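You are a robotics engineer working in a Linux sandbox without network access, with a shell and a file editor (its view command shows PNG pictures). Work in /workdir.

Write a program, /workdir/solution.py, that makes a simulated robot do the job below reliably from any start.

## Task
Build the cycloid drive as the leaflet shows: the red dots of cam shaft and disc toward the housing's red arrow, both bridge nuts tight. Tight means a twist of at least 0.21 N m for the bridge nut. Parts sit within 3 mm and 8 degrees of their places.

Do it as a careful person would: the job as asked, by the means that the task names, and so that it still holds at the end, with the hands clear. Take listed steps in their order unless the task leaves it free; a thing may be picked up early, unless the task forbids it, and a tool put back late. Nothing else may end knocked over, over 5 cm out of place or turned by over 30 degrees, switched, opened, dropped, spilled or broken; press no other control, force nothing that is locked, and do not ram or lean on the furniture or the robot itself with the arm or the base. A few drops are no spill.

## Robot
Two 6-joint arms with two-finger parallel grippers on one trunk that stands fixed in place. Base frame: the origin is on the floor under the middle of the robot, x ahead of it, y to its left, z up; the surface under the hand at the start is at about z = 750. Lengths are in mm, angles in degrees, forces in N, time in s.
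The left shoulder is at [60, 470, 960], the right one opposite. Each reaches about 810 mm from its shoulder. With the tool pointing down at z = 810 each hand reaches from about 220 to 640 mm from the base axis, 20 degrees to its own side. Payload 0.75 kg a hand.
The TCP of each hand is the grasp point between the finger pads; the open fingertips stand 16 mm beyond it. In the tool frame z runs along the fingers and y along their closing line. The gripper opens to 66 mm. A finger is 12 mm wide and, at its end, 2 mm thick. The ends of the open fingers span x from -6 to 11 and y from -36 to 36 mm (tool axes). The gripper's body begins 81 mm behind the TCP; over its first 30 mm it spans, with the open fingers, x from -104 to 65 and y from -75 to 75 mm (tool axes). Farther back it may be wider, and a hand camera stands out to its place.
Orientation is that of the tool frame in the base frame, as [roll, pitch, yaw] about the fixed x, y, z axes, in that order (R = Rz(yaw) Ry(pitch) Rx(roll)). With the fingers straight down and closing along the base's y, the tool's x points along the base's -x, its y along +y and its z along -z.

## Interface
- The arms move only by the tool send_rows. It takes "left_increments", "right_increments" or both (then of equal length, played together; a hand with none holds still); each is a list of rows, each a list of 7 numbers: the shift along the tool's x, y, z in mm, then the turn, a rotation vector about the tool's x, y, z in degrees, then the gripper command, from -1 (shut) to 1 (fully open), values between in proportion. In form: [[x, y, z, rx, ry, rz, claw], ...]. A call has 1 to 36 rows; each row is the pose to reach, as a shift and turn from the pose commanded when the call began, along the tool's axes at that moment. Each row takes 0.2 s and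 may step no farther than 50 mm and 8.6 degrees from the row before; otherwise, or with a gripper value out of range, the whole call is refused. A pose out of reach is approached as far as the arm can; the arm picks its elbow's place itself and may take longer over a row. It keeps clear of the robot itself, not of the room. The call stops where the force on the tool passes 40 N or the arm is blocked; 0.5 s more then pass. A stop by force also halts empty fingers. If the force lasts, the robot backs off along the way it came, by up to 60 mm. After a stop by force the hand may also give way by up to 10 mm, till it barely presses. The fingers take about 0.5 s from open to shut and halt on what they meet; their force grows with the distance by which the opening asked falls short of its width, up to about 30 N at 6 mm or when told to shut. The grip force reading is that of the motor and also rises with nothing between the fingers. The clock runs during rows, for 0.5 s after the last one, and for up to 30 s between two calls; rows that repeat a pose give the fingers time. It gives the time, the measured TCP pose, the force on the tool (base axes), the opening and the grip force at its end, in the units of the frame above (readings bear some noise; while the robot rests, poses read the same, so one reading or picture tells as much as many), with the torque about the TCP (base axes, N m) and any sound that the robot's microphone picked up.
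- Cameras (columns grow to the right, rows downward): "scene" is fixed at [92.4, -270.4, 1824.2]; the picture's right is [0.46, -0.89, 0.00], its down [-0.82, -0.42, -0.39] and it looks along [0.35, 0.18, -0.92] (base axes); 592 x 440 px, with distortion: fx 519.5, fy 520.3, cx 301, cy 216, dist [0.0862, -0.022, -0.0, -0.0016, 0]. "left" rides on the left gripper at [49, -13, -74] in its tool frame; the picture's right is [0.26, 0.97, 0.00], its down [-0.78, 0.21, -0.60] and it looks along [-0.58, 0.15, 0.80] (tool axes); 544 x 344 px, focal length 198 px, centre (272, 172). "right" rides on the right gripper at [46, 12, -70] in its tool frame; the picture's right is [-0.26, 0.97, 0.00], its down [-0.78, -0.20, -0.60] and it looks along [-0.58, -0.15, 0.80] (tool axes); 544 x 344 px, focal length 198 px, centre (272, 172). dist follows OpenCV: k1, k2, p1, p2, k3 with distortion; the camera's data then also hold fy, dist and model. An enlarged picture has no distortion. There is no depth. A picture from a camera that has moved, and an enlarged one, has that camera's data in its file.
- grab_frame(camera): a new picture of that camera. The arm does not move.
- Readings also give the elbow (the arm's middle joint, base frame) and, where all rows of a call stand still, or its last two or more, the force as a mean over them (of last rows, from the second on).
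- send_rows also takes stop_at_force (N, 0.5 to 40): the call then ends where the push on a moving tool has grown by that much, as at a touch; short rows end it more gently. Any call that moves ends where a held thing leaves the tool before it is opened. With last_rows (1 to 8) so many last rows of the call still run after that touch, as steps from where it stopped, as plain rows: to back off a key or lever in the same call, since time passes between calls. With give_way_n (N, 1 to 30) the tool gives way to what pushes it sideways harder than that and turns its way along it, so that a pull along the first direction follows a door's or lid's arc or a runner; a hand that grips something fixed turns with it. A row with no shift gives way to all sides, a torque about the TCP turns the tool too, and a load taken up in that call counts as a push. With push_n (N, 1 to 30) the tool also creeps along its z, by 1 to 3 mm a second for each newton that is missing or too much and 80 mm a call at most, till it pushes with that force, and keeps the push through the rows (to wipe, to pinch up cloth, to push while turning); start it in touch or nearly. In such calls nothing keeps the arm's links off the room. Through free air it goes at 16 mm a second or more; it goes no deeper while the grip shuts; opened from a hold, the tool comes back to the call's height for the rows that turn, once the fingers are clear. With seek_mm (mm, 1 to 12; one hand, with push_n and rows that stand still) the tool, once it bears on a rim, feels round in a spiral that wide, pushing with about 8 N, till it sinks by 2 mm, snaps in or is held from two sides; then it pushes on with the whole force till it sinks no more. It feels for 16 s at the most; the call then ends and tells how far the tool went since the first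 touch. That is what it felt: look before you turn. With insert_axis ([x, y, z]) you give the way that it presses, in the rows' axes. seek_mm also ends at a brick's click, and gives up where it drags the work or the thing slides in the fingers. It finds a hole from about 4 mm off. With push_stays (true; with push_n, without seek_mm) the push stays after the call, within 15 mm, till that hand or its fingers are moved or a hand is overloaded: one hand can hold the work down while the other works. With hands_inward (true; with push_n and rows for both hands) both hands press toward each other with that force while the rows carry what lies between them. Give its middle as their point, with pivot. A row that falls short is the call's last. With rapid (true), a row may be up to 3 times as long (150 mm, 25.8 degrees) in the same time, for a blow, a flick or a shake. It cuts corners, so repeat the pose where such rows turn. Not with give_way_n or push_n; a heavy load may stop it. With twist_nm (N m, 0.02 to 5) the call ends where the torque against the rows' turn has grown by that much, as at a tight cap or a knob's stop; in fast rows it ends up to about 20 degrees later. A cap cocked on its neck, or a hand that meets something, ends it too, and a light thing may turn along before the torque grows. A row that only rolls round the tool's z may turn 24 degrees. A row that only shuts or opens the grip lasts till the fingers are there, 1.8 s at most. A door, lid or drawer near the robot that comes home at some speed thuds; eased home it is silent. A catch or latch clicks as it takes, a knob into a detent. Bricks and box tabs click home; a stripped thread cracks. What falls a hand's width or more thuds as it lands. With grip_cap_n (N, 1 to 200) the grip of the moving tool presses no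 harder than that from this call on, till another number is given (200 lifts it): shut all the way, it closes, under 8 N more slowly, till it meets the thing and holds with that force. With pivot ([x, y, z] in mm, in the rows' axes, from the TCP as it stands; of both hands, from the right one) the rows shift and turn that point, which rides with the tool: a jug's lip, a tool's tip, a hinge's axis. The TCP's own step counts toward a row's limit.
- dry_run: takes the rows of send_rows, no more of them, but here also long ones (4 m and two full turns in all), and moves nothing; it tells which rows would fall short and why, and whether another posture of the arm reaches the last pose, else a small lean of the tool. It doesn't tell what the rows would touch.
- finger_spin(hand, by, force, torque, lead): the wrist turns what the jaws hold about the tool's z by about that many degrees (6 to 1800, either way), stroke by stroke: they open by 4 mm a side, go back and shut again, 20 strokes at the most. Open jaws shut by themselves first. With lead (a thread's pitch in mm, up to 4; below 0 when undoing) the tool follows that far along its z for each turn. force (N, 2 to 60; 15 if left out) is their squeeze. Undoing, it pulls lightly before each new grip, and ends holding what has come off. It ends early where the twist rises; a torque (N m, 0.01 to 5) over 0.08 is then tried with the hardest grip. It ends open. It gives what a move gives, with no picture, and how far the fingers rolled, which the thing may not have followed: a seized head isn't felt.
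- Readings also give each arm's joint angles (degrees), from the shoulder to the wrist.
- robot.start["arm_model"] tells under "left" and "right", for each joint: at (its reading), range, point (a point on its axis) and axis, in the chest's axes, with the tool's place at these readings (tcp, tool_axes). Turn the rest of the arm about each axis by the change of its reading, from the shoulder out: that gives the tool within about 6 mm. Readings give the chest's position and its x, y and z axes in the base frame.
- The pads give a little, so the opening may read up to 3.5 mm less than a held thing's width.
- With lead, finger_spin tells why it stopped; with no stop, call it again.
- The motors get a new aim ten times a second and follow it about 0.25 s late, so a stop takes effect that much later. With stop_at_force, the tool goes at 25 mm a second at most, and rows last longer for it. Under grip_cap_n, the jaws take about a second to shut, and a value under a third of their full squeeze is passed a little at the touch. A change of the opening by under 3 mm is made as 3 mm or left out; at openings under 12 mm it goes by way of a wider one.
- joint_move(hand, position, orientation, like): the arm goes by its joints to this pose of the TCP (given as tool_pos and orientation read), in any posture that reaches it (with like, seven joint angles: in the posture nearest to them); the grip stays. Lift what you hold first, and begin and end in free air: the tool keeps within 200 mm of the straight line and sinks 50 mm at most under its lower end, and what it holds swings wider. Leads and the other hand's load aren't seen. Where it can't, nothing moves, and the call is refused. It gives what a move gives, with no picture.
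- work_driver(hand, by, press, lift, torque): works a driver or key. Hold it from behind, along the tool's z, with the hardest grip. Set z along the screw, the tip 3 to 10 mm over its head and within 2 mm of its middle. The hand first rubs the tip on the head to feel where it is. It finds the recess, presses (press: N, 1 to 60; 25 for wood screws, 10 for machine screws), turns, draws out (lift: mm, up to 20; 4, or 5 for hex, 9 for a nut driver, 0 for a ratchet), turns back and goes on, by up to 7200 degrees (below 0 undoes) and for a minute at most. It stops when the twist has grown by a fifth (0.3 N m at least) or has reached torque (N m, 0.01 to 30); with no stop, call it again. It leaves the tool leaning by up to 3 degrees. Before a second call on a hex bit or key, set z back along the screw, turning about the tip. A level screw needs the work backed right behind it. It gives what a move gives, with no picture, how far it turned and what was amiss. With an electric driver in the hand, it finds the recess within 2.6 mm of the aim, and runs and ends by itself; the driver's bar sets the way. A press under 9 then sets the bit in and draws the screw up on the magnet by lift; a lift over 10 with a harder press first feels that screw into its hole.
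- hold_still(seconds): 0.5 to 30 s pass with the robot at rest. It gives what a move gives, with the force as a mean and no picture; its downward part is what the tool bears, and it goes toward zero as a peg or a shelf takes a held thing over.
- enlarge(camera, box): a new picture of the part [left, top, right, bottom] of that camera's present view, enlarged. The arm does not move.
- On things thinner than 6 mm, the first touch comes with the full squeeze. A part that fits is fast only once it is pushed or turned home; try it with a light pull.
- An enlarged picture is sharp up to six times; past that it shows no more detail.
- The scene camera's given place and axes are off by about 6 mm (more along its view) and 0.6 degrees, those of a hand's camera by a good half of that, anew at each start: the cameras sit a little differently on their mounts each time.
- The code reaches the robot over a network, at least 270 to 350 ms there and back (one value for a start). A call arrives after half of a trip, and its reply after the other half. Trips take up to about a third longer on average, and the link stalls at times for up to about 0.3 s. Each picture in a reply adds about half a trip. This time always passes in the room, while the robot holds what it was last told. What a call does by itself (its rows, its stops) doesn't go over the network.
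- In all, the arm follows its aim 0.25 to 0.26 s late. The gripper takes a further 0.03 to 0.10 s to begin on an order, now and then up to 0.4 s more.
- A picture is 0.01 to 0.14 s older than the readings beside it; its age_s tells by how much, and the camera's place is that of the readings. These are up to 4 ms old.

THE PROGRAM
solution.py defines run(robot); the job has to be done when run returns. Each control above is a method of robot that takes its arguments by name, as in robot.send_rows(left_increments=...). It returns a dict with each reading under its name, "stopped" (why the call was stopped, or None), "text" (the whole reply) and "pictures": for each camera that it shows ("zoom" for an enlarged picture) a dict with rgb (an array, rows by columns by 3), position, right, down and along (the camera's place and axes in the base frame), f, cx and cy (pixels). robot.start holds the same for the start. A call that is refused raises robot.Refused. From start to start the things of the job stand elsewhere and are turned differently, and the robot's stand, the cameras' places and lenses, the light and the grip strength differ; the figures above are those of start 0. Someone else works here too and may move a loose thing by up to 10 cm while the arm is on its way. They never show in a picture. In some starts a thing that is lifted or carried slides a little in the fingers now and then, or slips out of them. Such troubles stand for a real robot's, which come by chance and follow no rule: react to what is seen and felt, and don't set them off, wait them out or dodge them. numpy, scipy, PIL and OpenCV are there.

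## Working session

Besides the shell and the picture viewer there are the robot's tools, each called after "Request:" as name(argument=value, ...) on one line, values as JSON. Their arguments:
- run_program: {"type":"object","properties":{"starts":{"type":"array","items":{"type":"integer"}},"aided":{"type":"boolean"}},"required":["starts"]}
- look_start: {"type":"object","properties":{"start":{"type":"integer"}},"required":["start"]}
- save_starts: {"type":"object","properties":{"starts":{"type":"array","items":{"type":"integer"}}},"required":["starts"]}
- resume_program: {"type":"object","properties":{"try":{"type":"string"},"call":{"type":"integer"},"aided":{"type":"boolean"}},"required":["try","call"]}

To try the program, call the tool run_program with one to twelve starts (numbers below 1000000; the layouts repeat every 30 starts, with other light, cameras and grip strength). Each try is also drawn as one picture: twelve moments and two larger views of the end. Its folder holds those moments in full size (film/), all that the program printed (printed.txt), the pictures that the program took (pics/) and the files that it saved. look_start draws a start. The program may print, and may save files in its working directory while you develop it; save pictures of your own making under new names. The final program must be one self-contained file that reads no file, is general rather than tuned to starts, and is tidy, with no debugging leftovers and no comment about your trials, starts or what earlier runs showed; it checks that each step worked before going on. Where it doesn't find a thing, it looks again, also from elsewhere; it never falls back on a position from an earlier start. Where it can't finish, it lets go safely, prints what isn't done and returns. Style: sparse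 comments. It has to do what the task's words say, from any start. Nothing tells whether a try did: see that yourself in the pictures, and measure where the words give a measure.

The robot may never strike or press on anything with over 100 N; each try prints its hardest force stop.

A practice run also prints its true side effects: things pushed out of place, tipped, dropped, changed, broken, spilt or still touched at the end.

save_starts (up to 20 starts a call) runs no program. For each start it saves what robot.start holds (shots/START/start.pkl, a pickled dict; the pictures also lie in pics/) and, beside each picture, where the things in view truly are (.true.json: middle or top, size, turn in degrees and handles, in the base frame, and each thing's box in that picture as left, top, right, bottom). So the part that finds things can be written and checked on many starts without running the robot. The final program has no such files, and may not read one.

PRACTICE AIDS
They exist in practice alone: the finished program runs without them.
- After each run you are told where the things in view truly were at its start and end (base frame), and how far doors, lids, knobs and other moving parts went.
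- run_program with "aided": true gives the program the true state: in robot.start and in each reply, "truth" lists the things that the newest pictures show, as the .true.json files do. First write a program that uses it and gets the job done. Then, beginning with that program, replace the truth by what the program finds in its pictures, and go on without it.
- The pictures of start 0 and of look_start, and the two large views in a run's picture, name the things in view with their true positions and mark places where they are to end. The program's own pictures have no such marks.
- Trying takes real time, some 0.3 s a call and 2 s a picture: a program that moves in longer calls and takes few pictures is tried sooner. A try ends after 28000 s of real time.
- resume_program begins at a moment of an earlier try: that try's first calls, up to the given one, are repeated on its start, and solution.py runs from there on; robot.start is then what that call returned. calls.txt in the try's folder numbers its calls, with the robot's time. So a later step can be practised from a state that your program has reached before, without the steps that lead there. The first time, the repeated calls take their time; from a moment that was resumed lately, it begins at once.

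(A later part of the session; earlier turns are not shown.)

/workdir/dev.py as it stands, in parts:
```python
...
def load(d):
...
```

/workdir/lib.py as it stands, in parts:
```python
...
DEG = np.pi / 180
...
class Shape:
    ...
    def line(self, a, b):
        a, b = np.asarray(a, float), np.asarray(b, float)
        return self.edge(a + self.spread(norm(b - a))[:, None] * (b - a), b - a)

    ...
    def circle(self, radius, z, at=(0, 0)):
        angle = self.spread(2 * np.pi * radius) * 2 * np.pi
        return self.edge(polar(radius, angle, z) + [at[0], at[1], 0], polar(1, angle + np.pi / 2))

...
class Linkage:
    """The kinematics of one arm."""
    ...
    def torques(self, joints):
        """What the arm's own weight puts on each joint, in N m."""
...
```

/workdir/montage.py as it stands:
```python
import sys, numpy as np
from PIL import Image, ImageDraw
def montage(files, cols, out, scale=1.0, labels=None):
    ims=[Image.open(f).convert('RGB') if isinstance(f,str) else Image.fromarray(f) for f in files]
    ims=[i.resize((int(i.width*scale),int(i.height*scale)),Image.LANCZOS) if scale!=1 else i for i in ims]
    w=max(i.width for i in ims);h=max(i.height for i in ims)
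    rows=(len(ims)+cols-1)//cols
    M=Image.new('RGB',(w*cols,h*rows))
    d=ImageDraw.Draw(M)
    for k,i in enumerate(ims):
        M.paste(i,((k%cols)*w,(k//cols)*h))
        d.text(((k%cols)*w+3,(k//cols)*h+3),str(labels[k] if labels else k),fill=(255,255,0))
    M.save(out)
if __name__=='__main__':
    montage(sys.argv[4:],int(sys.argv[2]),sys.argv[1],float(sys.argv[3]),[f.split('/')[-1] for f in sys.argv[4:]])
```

Request:
run_program(starts=[0,1,2,3,4,5,6,7,8,9,10,11], aided=true)

```text
start 0: the program ran to its end; ended at 504 s after 245 calls; force stops 0; side effects: none; picture: runs/009_start0/film.png
truly, at the start (base frame, mm): drive housing middle [417.0, -135.0, 786.0], turned 105.0 degrees; ring pin middle [338.0, 223.0, 771.0], turned 4.0 degrees; ring pin middle [370.0, 236.0, 771.0], turned 165.0 degrees; ring pin middle [317.0, 99.0, 756.0], turned 90.0 degrees; ring pin middle [390.0, 181.0, 771.0], turned 94.0 degrees; ring pin middle [551.0, 241.0, 771.0], turned -51.0 degrees; ring pin middle [364.0, 193.0, 771.0], turned 157.0 degrees; ring pin middle [533.0, 150.0, 771.0], turned -48.0 degrees; ring pin middle [486.0, 133.0, 771.0], turned -25.0 degrees; ring pin middle [485.0, 287.0, 756.0], turned -41.0 degrees; cam shaft middle [582.0, 11.0, 778.0], turned -148.0 degrees; bronze bush middle [321.0, 23.0, 764.0], turned 68.0 degrees; lobed disc middle [440.0, -310.0, 767.0], turned 47.0 degrees; output flange middle [426.0, -539.0, 779.0], turned 78.0 degrees; bridge plate middle [524.0, -442.0, 770.0], turned -95.0 degrees; bridge nut middle [432.0, 121.0, 765.0], turned 123.0 degrees
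truly, at the end (base frame, mm): drive housing middle [417.0, -135.0, 786.0], turned 105.0 degrees; ring pin middle [338.0, 223.0, 771.0], turned 4.0 degrees; ring pin middle [370.0, 236.0, 771.0], turned 165.0 degrees; ring pin middle [317.0, 99.0, 756.0], turned 90.0 degrees; ring pin middle [390.0, 181.0, 771.0], turned 94.0 degrees; ring pin middle [551.0, 241.0, 771.0], turned -51.0 degrees; ring pin middle [364.0, 193.0, 771.0], turned 157.0 degrees; ring pin middle [533.0, 150.0, 771.0], turned -48.0 degrees; ring pin middle [486.0, 133.0, 771.0], turned -25.0 degrees; ring pin middle [485.0, 287.0, 756.0], turned -41.0 degrees; cam shaft middle [582.0, 11.0, 778.0], turned -148.0 degrees; bronze bush middle [321.0, 23.0, 764.0], turned 68.0 degrees; lobed disc middle [440.0, -310.0, 767.0], turned 47.0 degrees; output flange middle [426.0, -539.0, 779.0], turned 78.0 degrees; bridge plate middle [524.0, -442.0, 770.0], turned -95.0 degrees; bridge nut middle [432.0, 121.0, 765.0], turned 123.0 degrees

start 1: the program ran to its end; ended at 528 s after 236 calls; force stops 0; side effects: none; picture: runs/009_start1/film.png
truly, at the start (base frame, mm): drive housing middle [319.0, -23.0, 786.0], turned 32.0 degrees; ring pin middle [305.0, 189.0, 771.0], turned 20.0 degrees; ring pin middle [376.0, 291.0, 771.0], turned -170.0 degrees; ring pin middle [335.0, 377.0, 756.0], turned -5.0 degrees; ring pin middle [295.0, 374.0, 763.0], turned 26.0 degrees; ring pin middle [412.0, 278.0, 771.0], turned 144.0 degrees; ring pin middle [413.0, 322.0, 771.0], turned -168.0 degrees; ring pin middle [296.0, 312.0, 771.0], turned -64.0 degrees; ring pin middle [464.0, 367.0, 763.0], turned -117.0 degrees; ring pin middle [366.0, 208.0, 771.0], turned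 176.0 degrees; cam shaft middle [468.0, 79.0, 759.0], turned -175.0 degrees; bronze bush middle [491.0, 169.0, 768.0], turned -78.0 degrees; lobed disc middle [338.0, -241.0, 767.0], turned -135.0 degrees; output flange middle [357.0, -431.0, 779.0], turned -82.0 degrees; bridge plate middle [478.0, -385.0, 770.0], turned -97.0 degrees; bridge nut middle [472.0, 299.0, 765.0], turned -113.0 degrees
truly, at the end (base frame, mm): drive housing middle [319.0, -23.0, 786.0], turned 32.0 degrees; ring pin middle [305.0, 189.0, 771.0], turned 20.0 degrees; ring pin middle [376.0, 291.0, 771.0], turned -170.0 degrees; ring pin middle [335.0, 377.0, 756.0], turned -5.0 degrees; ring pin middle [295.0, 374.0, 763.0], turned 26.0 degrees; ring pin middle [412.0, 278.0, 771.0], turned 144.0 degrees; ring pin middle [413.0, 322.0, 771.0], turned -168.0 degrees; ring pin middle [296.0, 312.0, 771.0], turned -64.0 degrees; ring pin middle [464.0, 367.0, 763.0], turned -117.0 degrees; ring pin middle [366.0, 208.0, 771.0], turned 176.0 degrees; cam shaft middle [468.0, 79.0, 759.0], turned -175.0 degrees; bronze bush middle [491.0, 169.0, 768.0], turned -78.0 degrees; lobed disc middle [338.0, -241.0, 767.0], turned -135.0 degrees; output flange middle [357.0, -431.0, 779.0], turned -82.0 degrees; bridge plate middle [478.0, -385.0, 770.0], turned -97.0 degrees; bridge nut middle [472.0, 299.0, 765.0], turned -113.0 degrees

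start 2: the program ran to its end; ended at 481 s after 236 calls; force stops 0; side effects: none; picture: runs/009_start2/film.png
truly, at the start (base frame, mm): drive housing middle [388.0, -171.0, 786.0], turned 52.0 degrees; ring pin middle [339.0, 229.0, 771.0], turned -16.0 degrees; ring pin middle [269.0, 173.0, 756.0], turned -151.0 degrees; ring pin middle [323.0, 127.0, 771.0], turned -90.0 degrees; ring pin middle [390.0, 274.0, 763.0], turned 89.0 degrees; ring pin middle [452.0, 183.0, 771.0], turned -122.0 degrees; ring pin middle [402.0, 174.0, 771.0], turned 102.0 degrees; ring pin middle [283.0, 232.0, 771.0], turned -135.0 degrees; ring pin middle [488.0, 191.0, 771.0], turned -1.0 degrees; ring pin middle [386.0, 132.0, 771.0], turned 70.0 degrees; cam shaft middle [502.0, 301.0, 759.0], turned -3.0 degrees; bronze bush middle [526.0, 14.0, 764.0], turned -154.0 degrees; lobed disc middle [312.0, -361.0, 768.0], turned 60.0 degrees; output flange middle [362.0, -512.0, 779.0], turned 28.0 degrees; bridge plate middle [472.0, -423.0, 770.0], turned -89.0 degrees; bridge nut middle [459.0, 241.0, 765.0], turned 82.0 degrees
truly, at the end (base frame, mm): drive housing middle [388.0, -171.0, 786.0], turned 52.0 degrees; ring pin middle [339.0, 229.0, 771.0], turned -16.0 degrees; ring pin middle [269.0, 173.0, 756.0], turned -151.0 degrees; ring pin middle [323.0, 127.0, 771.0], turned -90.0 degrees; ring pin middle [390.0, 274.0, 763.0], turned 89.0 degrees; ring pin middle [452.0, 183.0, 771.0], turned -122.0 degrees; ring pin middle [402.0, 174.0, 771.0], turned 102.0 degrees; ring pin middle [283.0, 232.0, 771.0], turned -135.0 degrees; ring pin middle [488.0, 191.0, 771.0], turned -1.0 degrees; ring pin middle [386.0, 132.0, 771.0],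 turned 70.0 degrees; cam shaft middle [502.0, 301.0, 759.0], turned -3.0 degrees; bronze bush middle [526.0, 14.0, 764.0], turned -154.0 degrees; lobed disc middle [312.0, -361.0, 768.0], turned 60.0 degrees; output flange middle [362.0, -512.0, 779.0], turned 28.0 degrees; bridge plate middle [472.0, -423.0, 770.0], turned -89.0 degrees; bridge nut middle [459.0, 241.0, 765.0], turned 82.0 degrees

start 3: the program ran to its end; ended at 516 s after 236 calls; force stops 0; side effects: none; picture: runs/009_start3/film.png
truly, at the start (base frame, mm): drive housing middle [467.0, -8.0, 786.0], turned -79.0 degrees; ring pin middle [485.0, 230.0, 771.0], turned -41.0 degrees; ring pin middle [315.0, 337.0, 756.0], turned -97.0 degrees; ring pin middle [373.0, 378.0, 756.0], turned -3.0 degrees; ring pin middle [383.0, 221.0, 771.0], turned 119.0 degrees; ring pin middle [404.0, 352.0, 771.0], turned 176.0 degrees; ring pin middle [466.0, 316.0, 771.0], turned -7.0 degrees; ring pin middle [486.0, 347.0, 771.0], turned 169.0 degrees; ring pin middle [340.0, 204.0, 771.0], turned -98.0 degrees; ring pin middle [530.0, 202.0, 771.0], turned 63.0 degrees; cam shaft middle [335.0, 125.0, 786.0], turned -153.0 degrees; bronze bush middle [576.0, 366.0, 764.0], turned -94.0 degrees; lobed disc middle [402.0, -207.0, 766.0], turned 160.0 degrees; output flange middle [421.0, -442.0, 779.0], turned -59.0 degrees; bridge plate middle [536.0, -341.0, 770.0], turned -90.0 degrees; bridge nut middle [542.0, 277.0, 765.0], turned 83.0 degrees
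truly, at the end (base frame, mm): drive housing middle [467.0, -8.0, 786.0], turned -79.0 degrees; ring pin middle [485.0, 230.0, 771.0], turned -41.0 degrees; ring pin middle [315.0, 337.0, 756.0], turned -97.0 degrees; ring pin middle [373.0, 378.0, 756.0], turned -3.0 degrees; ring pin middle [383.0, 221.0, 771.0], turned 119.0 degrees; ring pin middle [404.0, 352.0, 771.0], turned 176.0 degrees; ring pin middle [466.0, 316.0, 771.0], turned -7.0 degrees; ring pin middle [486.0, 347.0, 771.0], turned 169.0 degrees; ring pin middle [340.0, 204.0, 771.0], turned -98.0 degrees; ring pin middle [530.0, 202.0, 771.0], turned 63.0 degrees; cam shaft middle [335.0, 125.0, 786.0], turned -153.0 degrees; bronze bush middle [576.0, 366.0, 764.0], turned -94.0 degrees; lobed disc middle [402.0, -207.0, 766.0], turned 160.0 degrees; output flange middle [421.0, -442.0, 779.0], turned -59.0 degrees; bridge plate middle [536.0, -341.0, 770.0], turned -90.0 degrees; bridge nut middle [542.0, 277.0, 765.0], turned 83.0 degrees

start 4: the program ran to its end; ended at 518 s after 236 calls; force stops 0; side effects: none; picture: runs/009_start4/film.png
truly, at the start (base frame, mm): drive housing middle [380.0, -1.0, 786.0], turned -7.0 degrees; ring pin middle [462.0, 283.0, 771.0], turned -141.0 degrees; ring pin middle [425.0, 185.0, 771.0], turned -103.0 degrees; ring pin middle [494.0, 251.0, 771.0], turned 171.0 degrees; ring pin middle [335.0, 212.0, 771.0], turned 171.0 degrees; ring pin middle [425.0, 239.0, 771.0], turned -81.0 degrees; ring pin middle [423.0, 368.0, 763.0], turned 114.0 degrees; ring pin middle [342.0, 304.0, 771.0], turned -105.0 degrees; ring pin middle [551.0, 354.0, 771.0], turned -37.0 degrees; ring pin middle [501.0, 219.0, 771.0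], turned -144.0 degrees; cam shaft middle [426.0, 124.0, 786.0], turned 25.0 degrees; bronze bush middle [571.0, 108.0, 764.0], turned -8.0 degrees; lobed disc middle [319.0, -276.0, 766.0], turned -178.0 degrees; output flange middle [406.0, -425.0, 779.0], turned -136.0 degrees; bridge plate middle [517.0, -351.0, 770.0], turned -94.0 degrees; bridge nut middle [394.0, 293.0, 765.0], turned -167.0 degrees
truly, at the end (base frame, mm): drive housing middle [380.0, -1.0, 786.0], turned -7.0 degrees; ring pin middle [462.0, 283.0, 771.0], turned -141.0 degrees; ring pin middle [425.0, 185.0, 771.0], turned -103.0 degrees; ring pin middle [494.0, 251.0, 771.0], turned 171.0 degrees; ring pin middle [335.0, 212.0, 771.0], turned 171.0 degrees; ring pin middle [425.0, 239.0, 771.0], turned -81.0 degrees; ring pin middle [423.0, 368.0, 763.0], turned 114.0 degrees; ring pin middle [342.0, 304.0, 771.0], turned -105.0 degrees; ring pin middle [551.0, 354.0, 771.0], turned -37.0 degrees; ring pin middle [501.0, 219.0, 771.0], turned -144.0 degrees; cam shaft middle [426.0, 124.0, 786.0], turned 25.0 degrees; lobed disc middle [319.0, -276.0, 766.0], turned -178.0 degrees; output flange middle [406.0, -425.0, 779.0], turned -136.0 degrees; bridge plate middle [517.0, -351.0, 770.0], turned -94.0 degrees; bridge nut middle [394.0, 293.0, 765.0], turned -167.0 degrees; bridge nut middle [465.0, 370.0, 759.0], turned -4.0 degrees

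start 5: the program ran to its end; ended at 521 s after 245 calls; force stops 0; side effects: none; picture: runs/009_start5/film.png
truly, at the start (base frame, mm): drive housing middle [384.0, 6.0, 786.0], turned -153.0 degrees; ring pin middle [536.0, 424.0, 763.0], turned 162.0 degrees; ring pin middle [499.0, 350.0, 771.0], turned -174.0 degrees; ring pin middle [545.0, 311.0, 771.0], turned 127.0 degrees; ring pin middle [332.0, 327.0, 771.0], turned -140.0 degrees; ring pin middle [372.0, 379.0, 771.0], turned -43.0 degrees; ring pin middle [343.0, 382.0, 771.0], turned 3.0 degrees; ring pin middle [462.0, 424.0, 763.0], turned 101.0 degrees; ring pin middle [310.0, 263.0, 756.0], turned -93.0 degrees; ring pin middle [552.0, 351.0, 771.0], turned -76.0 degrees; bronze bush middle [439.0, 219.0, 768.0], turned -90.0 degrees; lobed disc middle [331.0, -206.0, 768.0], turned 106.0 degrees; output flange middle [392.0, -329.0, 779.0], turned 2.0 degrees; bridge plate middle [522.0, -255.0, 770.0], turned -84.0 degrees; bridge nut middle [417.0, 419.0, 759.0], turned -65.0 degrees; bridge nut middle [496.0, 251.0, 765.0], turned 103.0 degrees
truly, at the end (base frame, mm): drive housing middle [384.0, 6.0, 786.0], turned -153.0 degrees; ring pin middle [536.0, 424.0, 763.0], turned 162.0 degrees; ring pin middle [499.0, 350.0, 771.0], turned -174.0 degrees; ring pin middle [545.0, 311.0, 771.0], turned 127.0 degrees; ring pin middle [332.0, 327.0, 771.0], turned -140.0 degrees; ring pin middle [372.0, 379.0, 771.0], turned -43.0 degrees; ring pin middle [343.0, 382.0, 771.0], turned 3.0 degrees; ring pin middle [462.0, 424.0, 763.0], turned 101.0 degrees; ring pin middle [310.0, 263.0, 756.0], turned -93.0 degrees; ring pin middle [552.0, 351.0, 771.0],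 turned -76.0 degrees; cam shaft middle [513.0, 181.0, 786.0], turned -165.0 degrees; bronze bush middle [439.0, 219.0, 768.0], turned -90.0 degrees; lobed disc middle [331.0, -206.0, 768.0], turned 106.0 degrees; output flange middle [392.0, -329.0, 779.0], turned 2.0 degrees; bridge plate middle [522.0, -255.0, 770.0], turned -84.0 degrees; bridge nut middle [417.0, 419.0, 759.0], turned -65.0 degrees

start 6: the program ran to its end; ended at 501 s after 236 calls; force stops 0; side effects: none; picture: runs/009_start6/film.png
truly, at the start (base frame, mm): drive housing middle [476.0, -89.0, 786.0], turned -101.0 degrees; ring pin middle [601.0, 300.0, 771.0], turned -31.0 degrees; ring pin middle [506.0, 320.0, 763.0], turned -14.0 degrees; ring pin middle [414.0, 151.0, 771.0], turned -132.0 degrees; ring pin middle [478.0, 139.0, 771.0], turned -21.0 degrees; ring pin middle [386.0, 177.0, 771.0], turned -99.0 degrees; ring pin middle [407.0, 209.0, 771.0], turned 176.0 degrees; ring pin middle [602.0, 237.0, 771.0], turned 102.0 degrees; ring pin middle [376.0, 323.0, 763.0], turned -173.0 degrees; ring pin middle [566.0, 290.0, 771.0], turned -128.0 degrees; cam shaft middle [606.0, 111.0, 786.0], turned -171.0 degrees; bronze bush middle [421.0, 58.0, 764.0], turned 117.0 degrees; lobed disc middle [385.0, -296.0, 767.0], turned -177.0 degrees; output flange middle [439.0, -404.0, 779.0], turned 157.0 degrees; bridge plate middle [580.0, -403.0, 770.0], turned -89.0 degrees; bridge nut middle [386.0, 277.0, 765.0], turned 153.0 degrees
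truly, at the end (base frame, mm): drive housing middle [476.0, -89.0, 786.0], turned -101.0 degrees; ring pin middle [601.0, 300.0, 771.0], turned -31.0 degrees; ring pin middle [506.0, 320.0, 763.0], turned -14.0 degrees; ring pin middle [414.0, 151.0, 771.0], turned -132.0 degrees; ring pin middle [478.0, 139.0, 771.0], turned -21.0 degrees; ring pin middle [386.0, 177.0, 771.0], turned -99.0 degrees; ring pin middle [407.0, 209.0, 771.0], turned 176.0 degrees; ring pin middle [602.0, 237.0, 771.0], turned 102.0 degrees; ring pin middle [376.0, 323.0, 763.0], turned -173.0 degrees; ring pin middle [566.0, 290.0, 771.0], turned -128.0 degrees; cam shaft middle [606.0, 111.0, 786.0], turned -171.0 degrees; bronze bush middle [421.0, 58.0, 764.0], turned 117.0 degrees; lobed disc middle [385.0, -296.0, 767.0], turned -177.0 degrees; output flange middle [439.0, -404.0, 779.0], turned 157.0 degrees; bridge plate middle [580.0, -403.0, 770.0], turned -89.0 degrees; bridge nut middle [386.0, 277.0, 765.0], turned 153.0 degrees

start 7: the program ran to its end; ended at 488 s after 236 calls; force stops 0; side effects: none; picture: runs/009_start7/film.png
truly, at the start (base frame, mm): drive housing middle [355.0, -151.0, 786.0], turned 173.0 degrees; ring pin middle [394.0, 274.0, 763.0], turned -124.0 degrees; ring pin middle [407.0, 169.0, 771.0], turned -31.0 degrees; ring pin middle [287.0, 156.0, 771.0], turned 126.0 degrees; ring pin middle [360.0, 136.0, 771.0], turned -159.0 degrees; ring pin middle [301.0, 194.0, 771.0], turned 25.0 degrees; ring pin middle [374.0, 103.0, 771.0], turned 17.0 degrees; ring pin middle [337.0, 254.0, 763.0], turned -36.0 degrees; ring pin middle [473.0, 209.0, 771.0], turned 28.0 degrees; ring pin middle [301.0, 229.0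, 771.0], turned 145.0 degrees; cam shaft middle [389.0, 31.0, 786.0], turned -26.0 degrees; bronze bush middle [460.0, 14.0, 768.0], turned 81.0 degrees; lobed disc middle [275.0, -383.0, 768.0], turned 94.0 degrees; output flange middle [331.0, -495.0, 779.0], turned 48.0 degrees; bridge plate middle [463.0, -448.0, 770.0], turned -83.0 degrees; bridge nut middle [448.0, 153.0, 765.0], turned 19.0 degrees
truly, at the end (base frame, mm): drive housing middle [355.0, -151.0, 786.0], turned 173.0 degrees; ring pin middle [394.0, 274.0, 763.0], turned -124.0 degrees; ring pin middle [407.0, 169.0, 771.0], turned -31.0 degrees; ring pin middle [287.0, 156.0, 771.0], turned 126.0 degrees; ring pin middle [360.0, 136.0, 771.0], turned -159.0 degrees; ring pin middle [301.0, 194.0, 771.0], turned 25.0 degrees; ring pin middle [374.0, 103.0, 771.0], turned 17.0 degrees; ring pin middle [337.0, 254.0, 763.0], turned -36.0 degrees; ring pin middle [473.0, 209.0, 771.0], turned 28.0 degrees; ring pin middle [301.0, 229.0, 771.0], turned 145.0 degrees; cam shaft middle [389.0, 31.0, 786.0], turned -26.0 degrees; bronze bush middle [460.0, 14.0, 768.0], turned 81.0 degrees; lobed disc middle [275.0, -383.0, 768.0], turned 94.0 degrees; output flange middle [331.0, -495.0, 779.0], turned 48.0 degrees; bridge plate middle [463.0, -448.0, 770.0], turned -83.0 degrees; bridge nut middle [448.0, 153.0, 765.0], turned 19.0 degrees

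start 8: the program ran to its end; ended at 513 s after 245 calls; force stops 0; side effects: none; picture: runs/009_start8/film.png
truly, at the start (base frame, mm): drive housing middle [462.0, -126.0, 786.0], turned 28.0 degrees; ring pin middle [386.0, 90.0, 771.0], turned -135.0 degrees; ring pin middle [585.0, 191.0, 771.0], turned 119.0 degrees; ring pin middle [421.0, 103.0, 771.0], turned -86.0 degrees; ring pin middle [387.0, 146.0, 771.0], turned 177.0 degrees; ring pin middle [459.0, 271.0, 763.0], turned -57.0 degrees; ring pin middle [515.0, 111.0, 771.0], turned 83.0 degrees; ring pin middle [438.0, 189.0, 771.0], turned 129.0 degrees; ring pin middle [535.0, 190.0, 771.0], turned -44.0 degrees; ring pin middle [494.0, 150.0, 771.0], turned 16.0 degrees; cam shaft middle [601.0, 60.0, 786.0], turned 93.0 degrees; bronze bush middle [493.0, 13.0, 765.0], turned 143.0 degrees; lobed disc middle [468.0, -363.0, 768.0], turned 100.0 degrees; output flange middle [488.0, -507.0, 779.0], turned -6.0 degrees; bridge plate middle [559.0, -415.0, 770.0], turned -84.0 degrees; bridge nut middle [562.0, 241.0, 765.0], turned -146.0 degrees
truly, at the end (base frame, mm): drive housing middle [462.0, -126.0, 786.0], turned 28.0 degrees; ring pin middle [386.0, 90.0, 771.0], turned -135.0 degrees; ring pin middle [585.0, 191.0, 771.0], turned 119.0 degrees; ring pin middle [421.0, 103.0, 771.0], turned -86.0 degrees; ring pin middle [387.0, 146.0, 771.0], turned 177.0 degrees; ring pin middle [459.0, 271.0, 763.0], turned -57.0 degrees; ring pin middle [515.0, 111.0, 771.0], turned 83.0 degrees; ring pin middle [438.0, 189.0, 771.0], turned 129.0 degrees; ring pin middle [535.0, 190.0, 771.0], turned -44.0 degrees; ring pin middle [494.0, 150.0, 771.0], turned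 16.0 degrees; cam shaft middle [601.0, 60.0, 786.0], turned 93.0 degrees; lobed disc middle [468.0, -363.0, 768.0], turned 100.0 degrees; output flange middle [488.0, -507.0, 779.0], turned -6.0 degrees; bridge plate middle [559.0, -415.0, 770.0], turned -84.0 degrees; bridge nut middle [562.0, 241.0, 765.0], turned -146.0 degrees; bridge nut middle [583.0, 130.0, 765.0], turned -90.0 degrees

start 9: the program ran to its end; ended at 508 s after 236 calls; force stops 0; side effects: none; picture: runs/009_start9/film.png
truly, at the start (base frame, mm): drive housing middle [479.0, -132.0, 786.0], turned 87.0 degrees; ring pin middle [446.0, 148.0, 771.0], turned 154.0 degrees; ring pin middle [407.0, 264.0, 771.0], turned 31.0 degrees; ring pin middle [497.0, 186.0, 771.0], turned -21.0 degrees; ring pin middle [534.0, 173.0, 771.0], turned 9.0 degrees; ring pin middle [525.0, 144.0, 771.0], turned -127.0 degrees; ring pin middle [566.0, 216.0, 771.0], turned 110.0 degrees; ring pin middle [478.0, 142.0, 771.0], turned 82.0 degrees; ring pin middle [601.0, 262.0, 771.0], turned 150.0 degrees; ring pin middle [389.0, 217.0, 771.0], turned 89.0 degrees; cam shaft middle [488.0, 81.0, 786.0], turned -158.0 degrees; bronze bush middle [608.0, 58.0, 764.0], turned -9.0 degrees; lobed disc middle [385.0, -322.0, 768.0], turned -160.0 degrees; output flange middle [442.0, -468.0, 779.0], turned -82.0 degrees; bridge plate middle [562.0, -435.0, 770.0], turned -97.0 degrees; bridge nut middle [591.0, 306.0, 765.0], turned 59.0 degrees
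truly, at the end (base frame, mm): drive housing middle [479.0, -132.0, 786.0], turned 87.0 degrees; ring pin middle [446.0, 148.0, 771.0], turned 154.0 degrees; ring pin middle [407.0, 264.0, 771.0], turned 31.0 degrees; ring pin middle [497.0, 186.0, 771.0], turned -21.0 degrees; ring pin middle [534.0, 173.0, 771.0], turned 9.0 degrees; ring pin middle [525.0, 144.0, 771.0], turned -127.0 degrees; ring pin middle [566.0, 216.0, 771.0], turned 110.0 degrees; ring pin middle [478.0, 142.0, 771.0], turned 82.0 degrees; ring pin middle [601.0, 262.0, 771.0], turned 150.0 degrees; ring pin middle [389.0, 217.0, 771.0], turned 89.0 degrees; cam shaft middle [488.0, 81.0, 786.0], turned -158.0 degrees; bronze bush middle [608.0, 58.0, 764.0], turned -9.0 degrees; lobed disc middle [385.0, -322.0, 768.0], turned -160.0 degrees; output flange middle [442.0, -468.0, 779.0], turned -82.0 degrees; bridge plate middle [562.0, -435.0, 770.0], turned -97.0 degrees; bridge nut middle [591.0, 306.0, 765.0], turned 59.0 degrees

start 10: the program ran to its end; ended at 526 s after 245 calls; force stops 0; side effects: none; picture: runs/009_start10/film.png
truly, at the start (base frame, mm): drive housing middle [345.0, -104.0, 786.0], turned -154.0 degrees; ring pin middle [259.0, 135.0, 771.0], turned 177.0 degrees; ring pin middle [374.0, 188.0, 771.0], turned -154.0 degrees; ring pin middle [212.0, 257.0, 756.0], turned -87.0 degrees; ring pin middle [243.0, 174.0, 771.0], turned -5.0 degrees; ring pin middle [295.0, 249.0, 771.0], turned 89.0 degrees; ring pin middle [419.0, 309.0, 771.0], turned -11.0 degrees; ring pin middle [290.0, 306.0, 771.0], turned -61.0 degrees; ring pin middle [214.0, 135.0, 756.0], turned -87.0 degrees; ring pin middle [429.0, 265.0, 771.0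], turned 18.0 degrees; cam shaft middle [323.0, 123.0, 786.0], turned -51.0 degrees; bronze bush middle [447.0, 114.0, 768.0], turned -125.0 degrees; lobed disc middle [251.0, -278.0, 768.0], turned 169.0 degrees; output flange middle [289.0, -431.0, 779.0], turned -165.0 degrees; bridge plate middle [431.0, -355.0, 770.0], turned -91.0 degrees; bridge nut middle [373.0, 294.0, 765.0], turned -19.0 degrees
truly, at the end (base frame, mm): drive housing middle [345.0, -104.0, 786.0], turned -154.0 degrees; ring pin middle [259.0, 135.0, 771.0], turned 177.0 degrees; ring pin middle [374.0, 188.0, 771.0], turned -154.0 degrees; ring pin middle [212.0, 257.0, 756.0], turned -87.0 degrees; ring pin middle [243.0, 174.0, 771.0], turned -5.0 degrees; ring pin middle [295.0, 249.0, 771.0], turned 89.0 degrees; ring pin middle [419.0, 309.0, 771.0], turned -11.0 degrees; ring pin middle [290.0, 306.0, 771.0], turned -61.0 degrees; ring pin middle [214.0, 135.0, 756.0], turned -87.0 degrees; ring pin middle [429.0, 265.0, 771.0], turned 18.0 degrees; cam shaft middle [323.0, 123.0, 786.0], turned -51.0 degrees; bronze bush middle [447.0, 114.0, 768.0], turned -125.0 degrees; lobed disc middle [251.0, -278.0, 768.0], turned 169.0 degrees; output flange middle [289.0, -431.0, 779.0], turned -165.0 degrees; bridge plate middle [431.0, -355.0, 770.0], turned -91.0 degrees; bridge nut middle [373.0, 294.0, 765.0], turned -19.0 degrees

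start 11: the program ran to its end; ended at 543 s after 245 calls; force stops 0; side effects: none; picture: runs/009_start11/film.png
truly, at the start (base frame, mm): drive housing middle [339.0, -74.0, 786.0], turned -91.0 degrees; ring pin middle [329.0, 185.0, 771.0], turned 107.0 degrees; ring pin middle [367.0, 153.0, 771.0], turned 162.0 degrees; ring pin middle [324.0, 283.0, 771.0], turned -152.0 degrees; ring pin middle [212.0, 236.0, 756.0], turned -91.0 degrees; ring pin middle [320.0, 140.0, 771.0], turned -76.0 degrees; ring pin middle [414.0, 144.0, 771.0], turned 114.0 degrees; ring pin middle [268.0, 221.0, 771.0], turned -147.0 degrees; ring pin middle [319.0, 323.0, 763.0], turned 128.0 degrees; ring pin middle [247.0, 145.0, 771.0], turned -52.0 degrees; cam shaft middle [247.0, 88.0, 786.0], turned 155.0 degrees; bronze bush middle [461.0, 124.0, 768.0], turned -5.0 degrees; lobed disc middle [333.0, -297.0, 768.0], turned 137.0 degrees; output flange middle [314.0, -454.0, 779.0], turned -131.0 degrees; bridge plate middle [431.0, -419.0, 770.0], turned -93.0 degrees; bridge nut middle [428.0, 306.0, 765.0], turned -106.0 degrees
truly, at the end (base frame, mm): drive housing middle [339.0, -74.0, 786.0], turned -91.0 degrees; ring pin middle [329.0, 185.0, 771.0], turned 107.0 degrees; ring pin middle [367.0, 153.0, 771.0], turned 162.0 degrees; ring pin middle [324.0, 283.0, 771.0], turned -152.0 degrees; ring pin middle [212.0, 236.0, 756.0], turned -91.0 degrees; ring pin middle [320.0, 140.0, 771.0], turned -76.0 degrees; ring pin middle [414.0, 144.0, 771.0], turned 114.0 degrees; ring pin middle [268.0, 221.0, 771.0], turned -147.0 degrees; ring pin middle [319.0, 323.0, 763.0], turned 128.0 degrees; ring pin middle [247.0, 145.0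, 771.0], turned -52.0 degrees; cam shaft middle [247.0, 88.0, 786.0], turned 155.0 degrees; bronze bush middle [461.0, 124.0, 768.0], turned -5.0 degrees; lobed disc middle [333.0, -297.0, 768.0], turned 137.0 degrees; output flange middle [314.0, -454.0, 779.0], turned -131.0 degrees; bridge plate middle [431.0, -419.0, 770.0], turned -93.0 degrees; bridge nut middle [428.0, 306.0, 765.0], turned -106.0 degrees
```

```bash
cd /workdir; cat runs/009_start*/printed.txt | grep -v '^$' | cut -c1-150 | head; cut -c1-330 runs/009_start0/dry.txt | head -30; cat > f2.py <<'E'
from lib import *
import pickle
np.set_printoptions(precision=3,suppress=True,linewidth=170)
rows=[]
for s in range(12):
    D,F,M,T=pickle.load(open(f'runs/009_start{s}/data.pkl','rb'))
    for side,rec in F:
        L=Linkage((60,470 if side=='left' else -470,960)); t=np.array([r[0] for r in rec]); q=np.array([r[2] for r in rec]); aim=rec[0][1]
        v=(q[3]-q[0])/(t[3]-t[0]); rows.append((s,side=='left',(aim-q.mean(0))/DEG,v/DEG,L.torques(q.mean(0)),(aim-q[0])/DEG))
S=np.array([r[0]*2+r[1] for r in rows]); lag,v,tq,l0=(np.array([r[k] for r in rows]) for k in (2,3,4,5))
pickle.dump(rows,open('f2.pkl','wb'))
W,H=400,300; ims=[]
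for j in range(6):
    A=np.c_[lag[:,j],tq[:,j],np.ones(len(S))] if j else np.c_[lag[:,j],np.ones(len(S))]
    x=least_squares(lambda x:A@x-v[:,j],np.zeros(A.shape[1]),loss='soft_l1',f_scale=.005).x
    print(j,'tau',1/x[0],'centre',-x[1:]/x[0],'res',np.std(A@x-v[:,j]),'tq',tq[:,j].min(),tq[:,j].max())
    im=np.full((H,W,3),255,np.uint8); cv2.line(im,(0,H//2),(W,H//2),(0,0,0)); cv2.line(im,(W//2,0),(W//2,H),(0,0,0))
    u=A@x/x[0]
    for a,b,s in zip(u,v[:,j],S): cv2.circle(im,(int(W/2+a*130),int(H/2-b*1500)),2,(int(s*97%256),int(s*57%200),int(s*151%256)),-1)
    ims.append(im)
for j in (1,2,4):
    im=np.full((H,W,3),255,np.uint8); cv2.line(im,(0,H//3),(W,H//3),(0,0,0))
    for a,b,s in zip(tq[:,j],l0[:,j],S): cv2.circle(im,(int(20+(a-tq[:,j].min())/np.ptp(tq[:,j])*360),int(H/3-b*70)),2,(int(s*97%256),int(s*57%200),int(s*151%256)),-1)
    ims.append(im)
from montage import montage; montage(ims,3,'v/a.png')
E
python3 f2.py
```

```text
200 0 right hand would fall short: row 13, 14, 15, 16 (row 13: the arm would meet the robot's body; short by 13.0 mm and 0.0 degrees; no clear posture reaches the last pose from here; it does with the tool turned by [0.0, 30.0, 0.0] degrees about the base axes)
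200 90 right hand would fall short: row 7, 8, 9, 10, 11, 12, 13, 14, 15, 16 (row 7: the arm would meet the robot's body; short by 13.0 mm and 0.0 degrees; no clear posture reaches the last pose from here)
200 170 right hand would fall short: row 10, 11, 12, 13, 14, 15, 16 (row 10: the arm would meet the robot's body; short by 6.0 mm and 0.0 degrees; no clear posture reaches the last pose from here; it does with the tool turned by [-17.0, 25.0, 0.0] degrees about the base axes)
240 0 right hand would fall short: row 16 (row 16: the arm would meet the robot's body; short by 6.0 mm and 0.0 degrees; no clear posture reaches the last pose from here; it does with the tool turned by [-11.0, 11.0, 0.0] degrees about the base axes)
240 90 right hand would fall short: row 15, 16 (row 15: the arm would meet the robot's body; short by 4.0 mm and 0.0 degrees; no clear posture reaches the last pose from here; it does with the tool turned by [-11.0, 11.0, 0.0] degrees about the base axes)
240 170 every row is in reach
280 0 every row is in reach
280 90 every row is in reach
280 170 every row is in reach
0 tau 89.71528177651469 centre [-0.051] res 0.005516001644120345 tq 0.0 0.0
1 tau 284.8472111586561 centre [-0.403 -1.36 ] res 0.007484969072918806 tq 2.2114381547262254 10.027927348702645
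2 tau 131.2834997907511 centre [-0.264 -1.887] res 0.012827024614486308 tq 2.5969284486341557 4.069806426982296
3 tau -231.68315444156286 centre [-0.081 -0.192] res 0.012074611999921376 tq -0.3461455631192128 0.3009661647283133
4 tau 214.00827586234766 centre [1.772 0.052] res 0.012394891025515376 tq -0.13183107296088328 0.41214104194759504
5 tau -249.02405514354294 centre [-64.986   0.161] res 0.014971982754293081 tq -0.0023086443124606462 0.0022778729814018905
```

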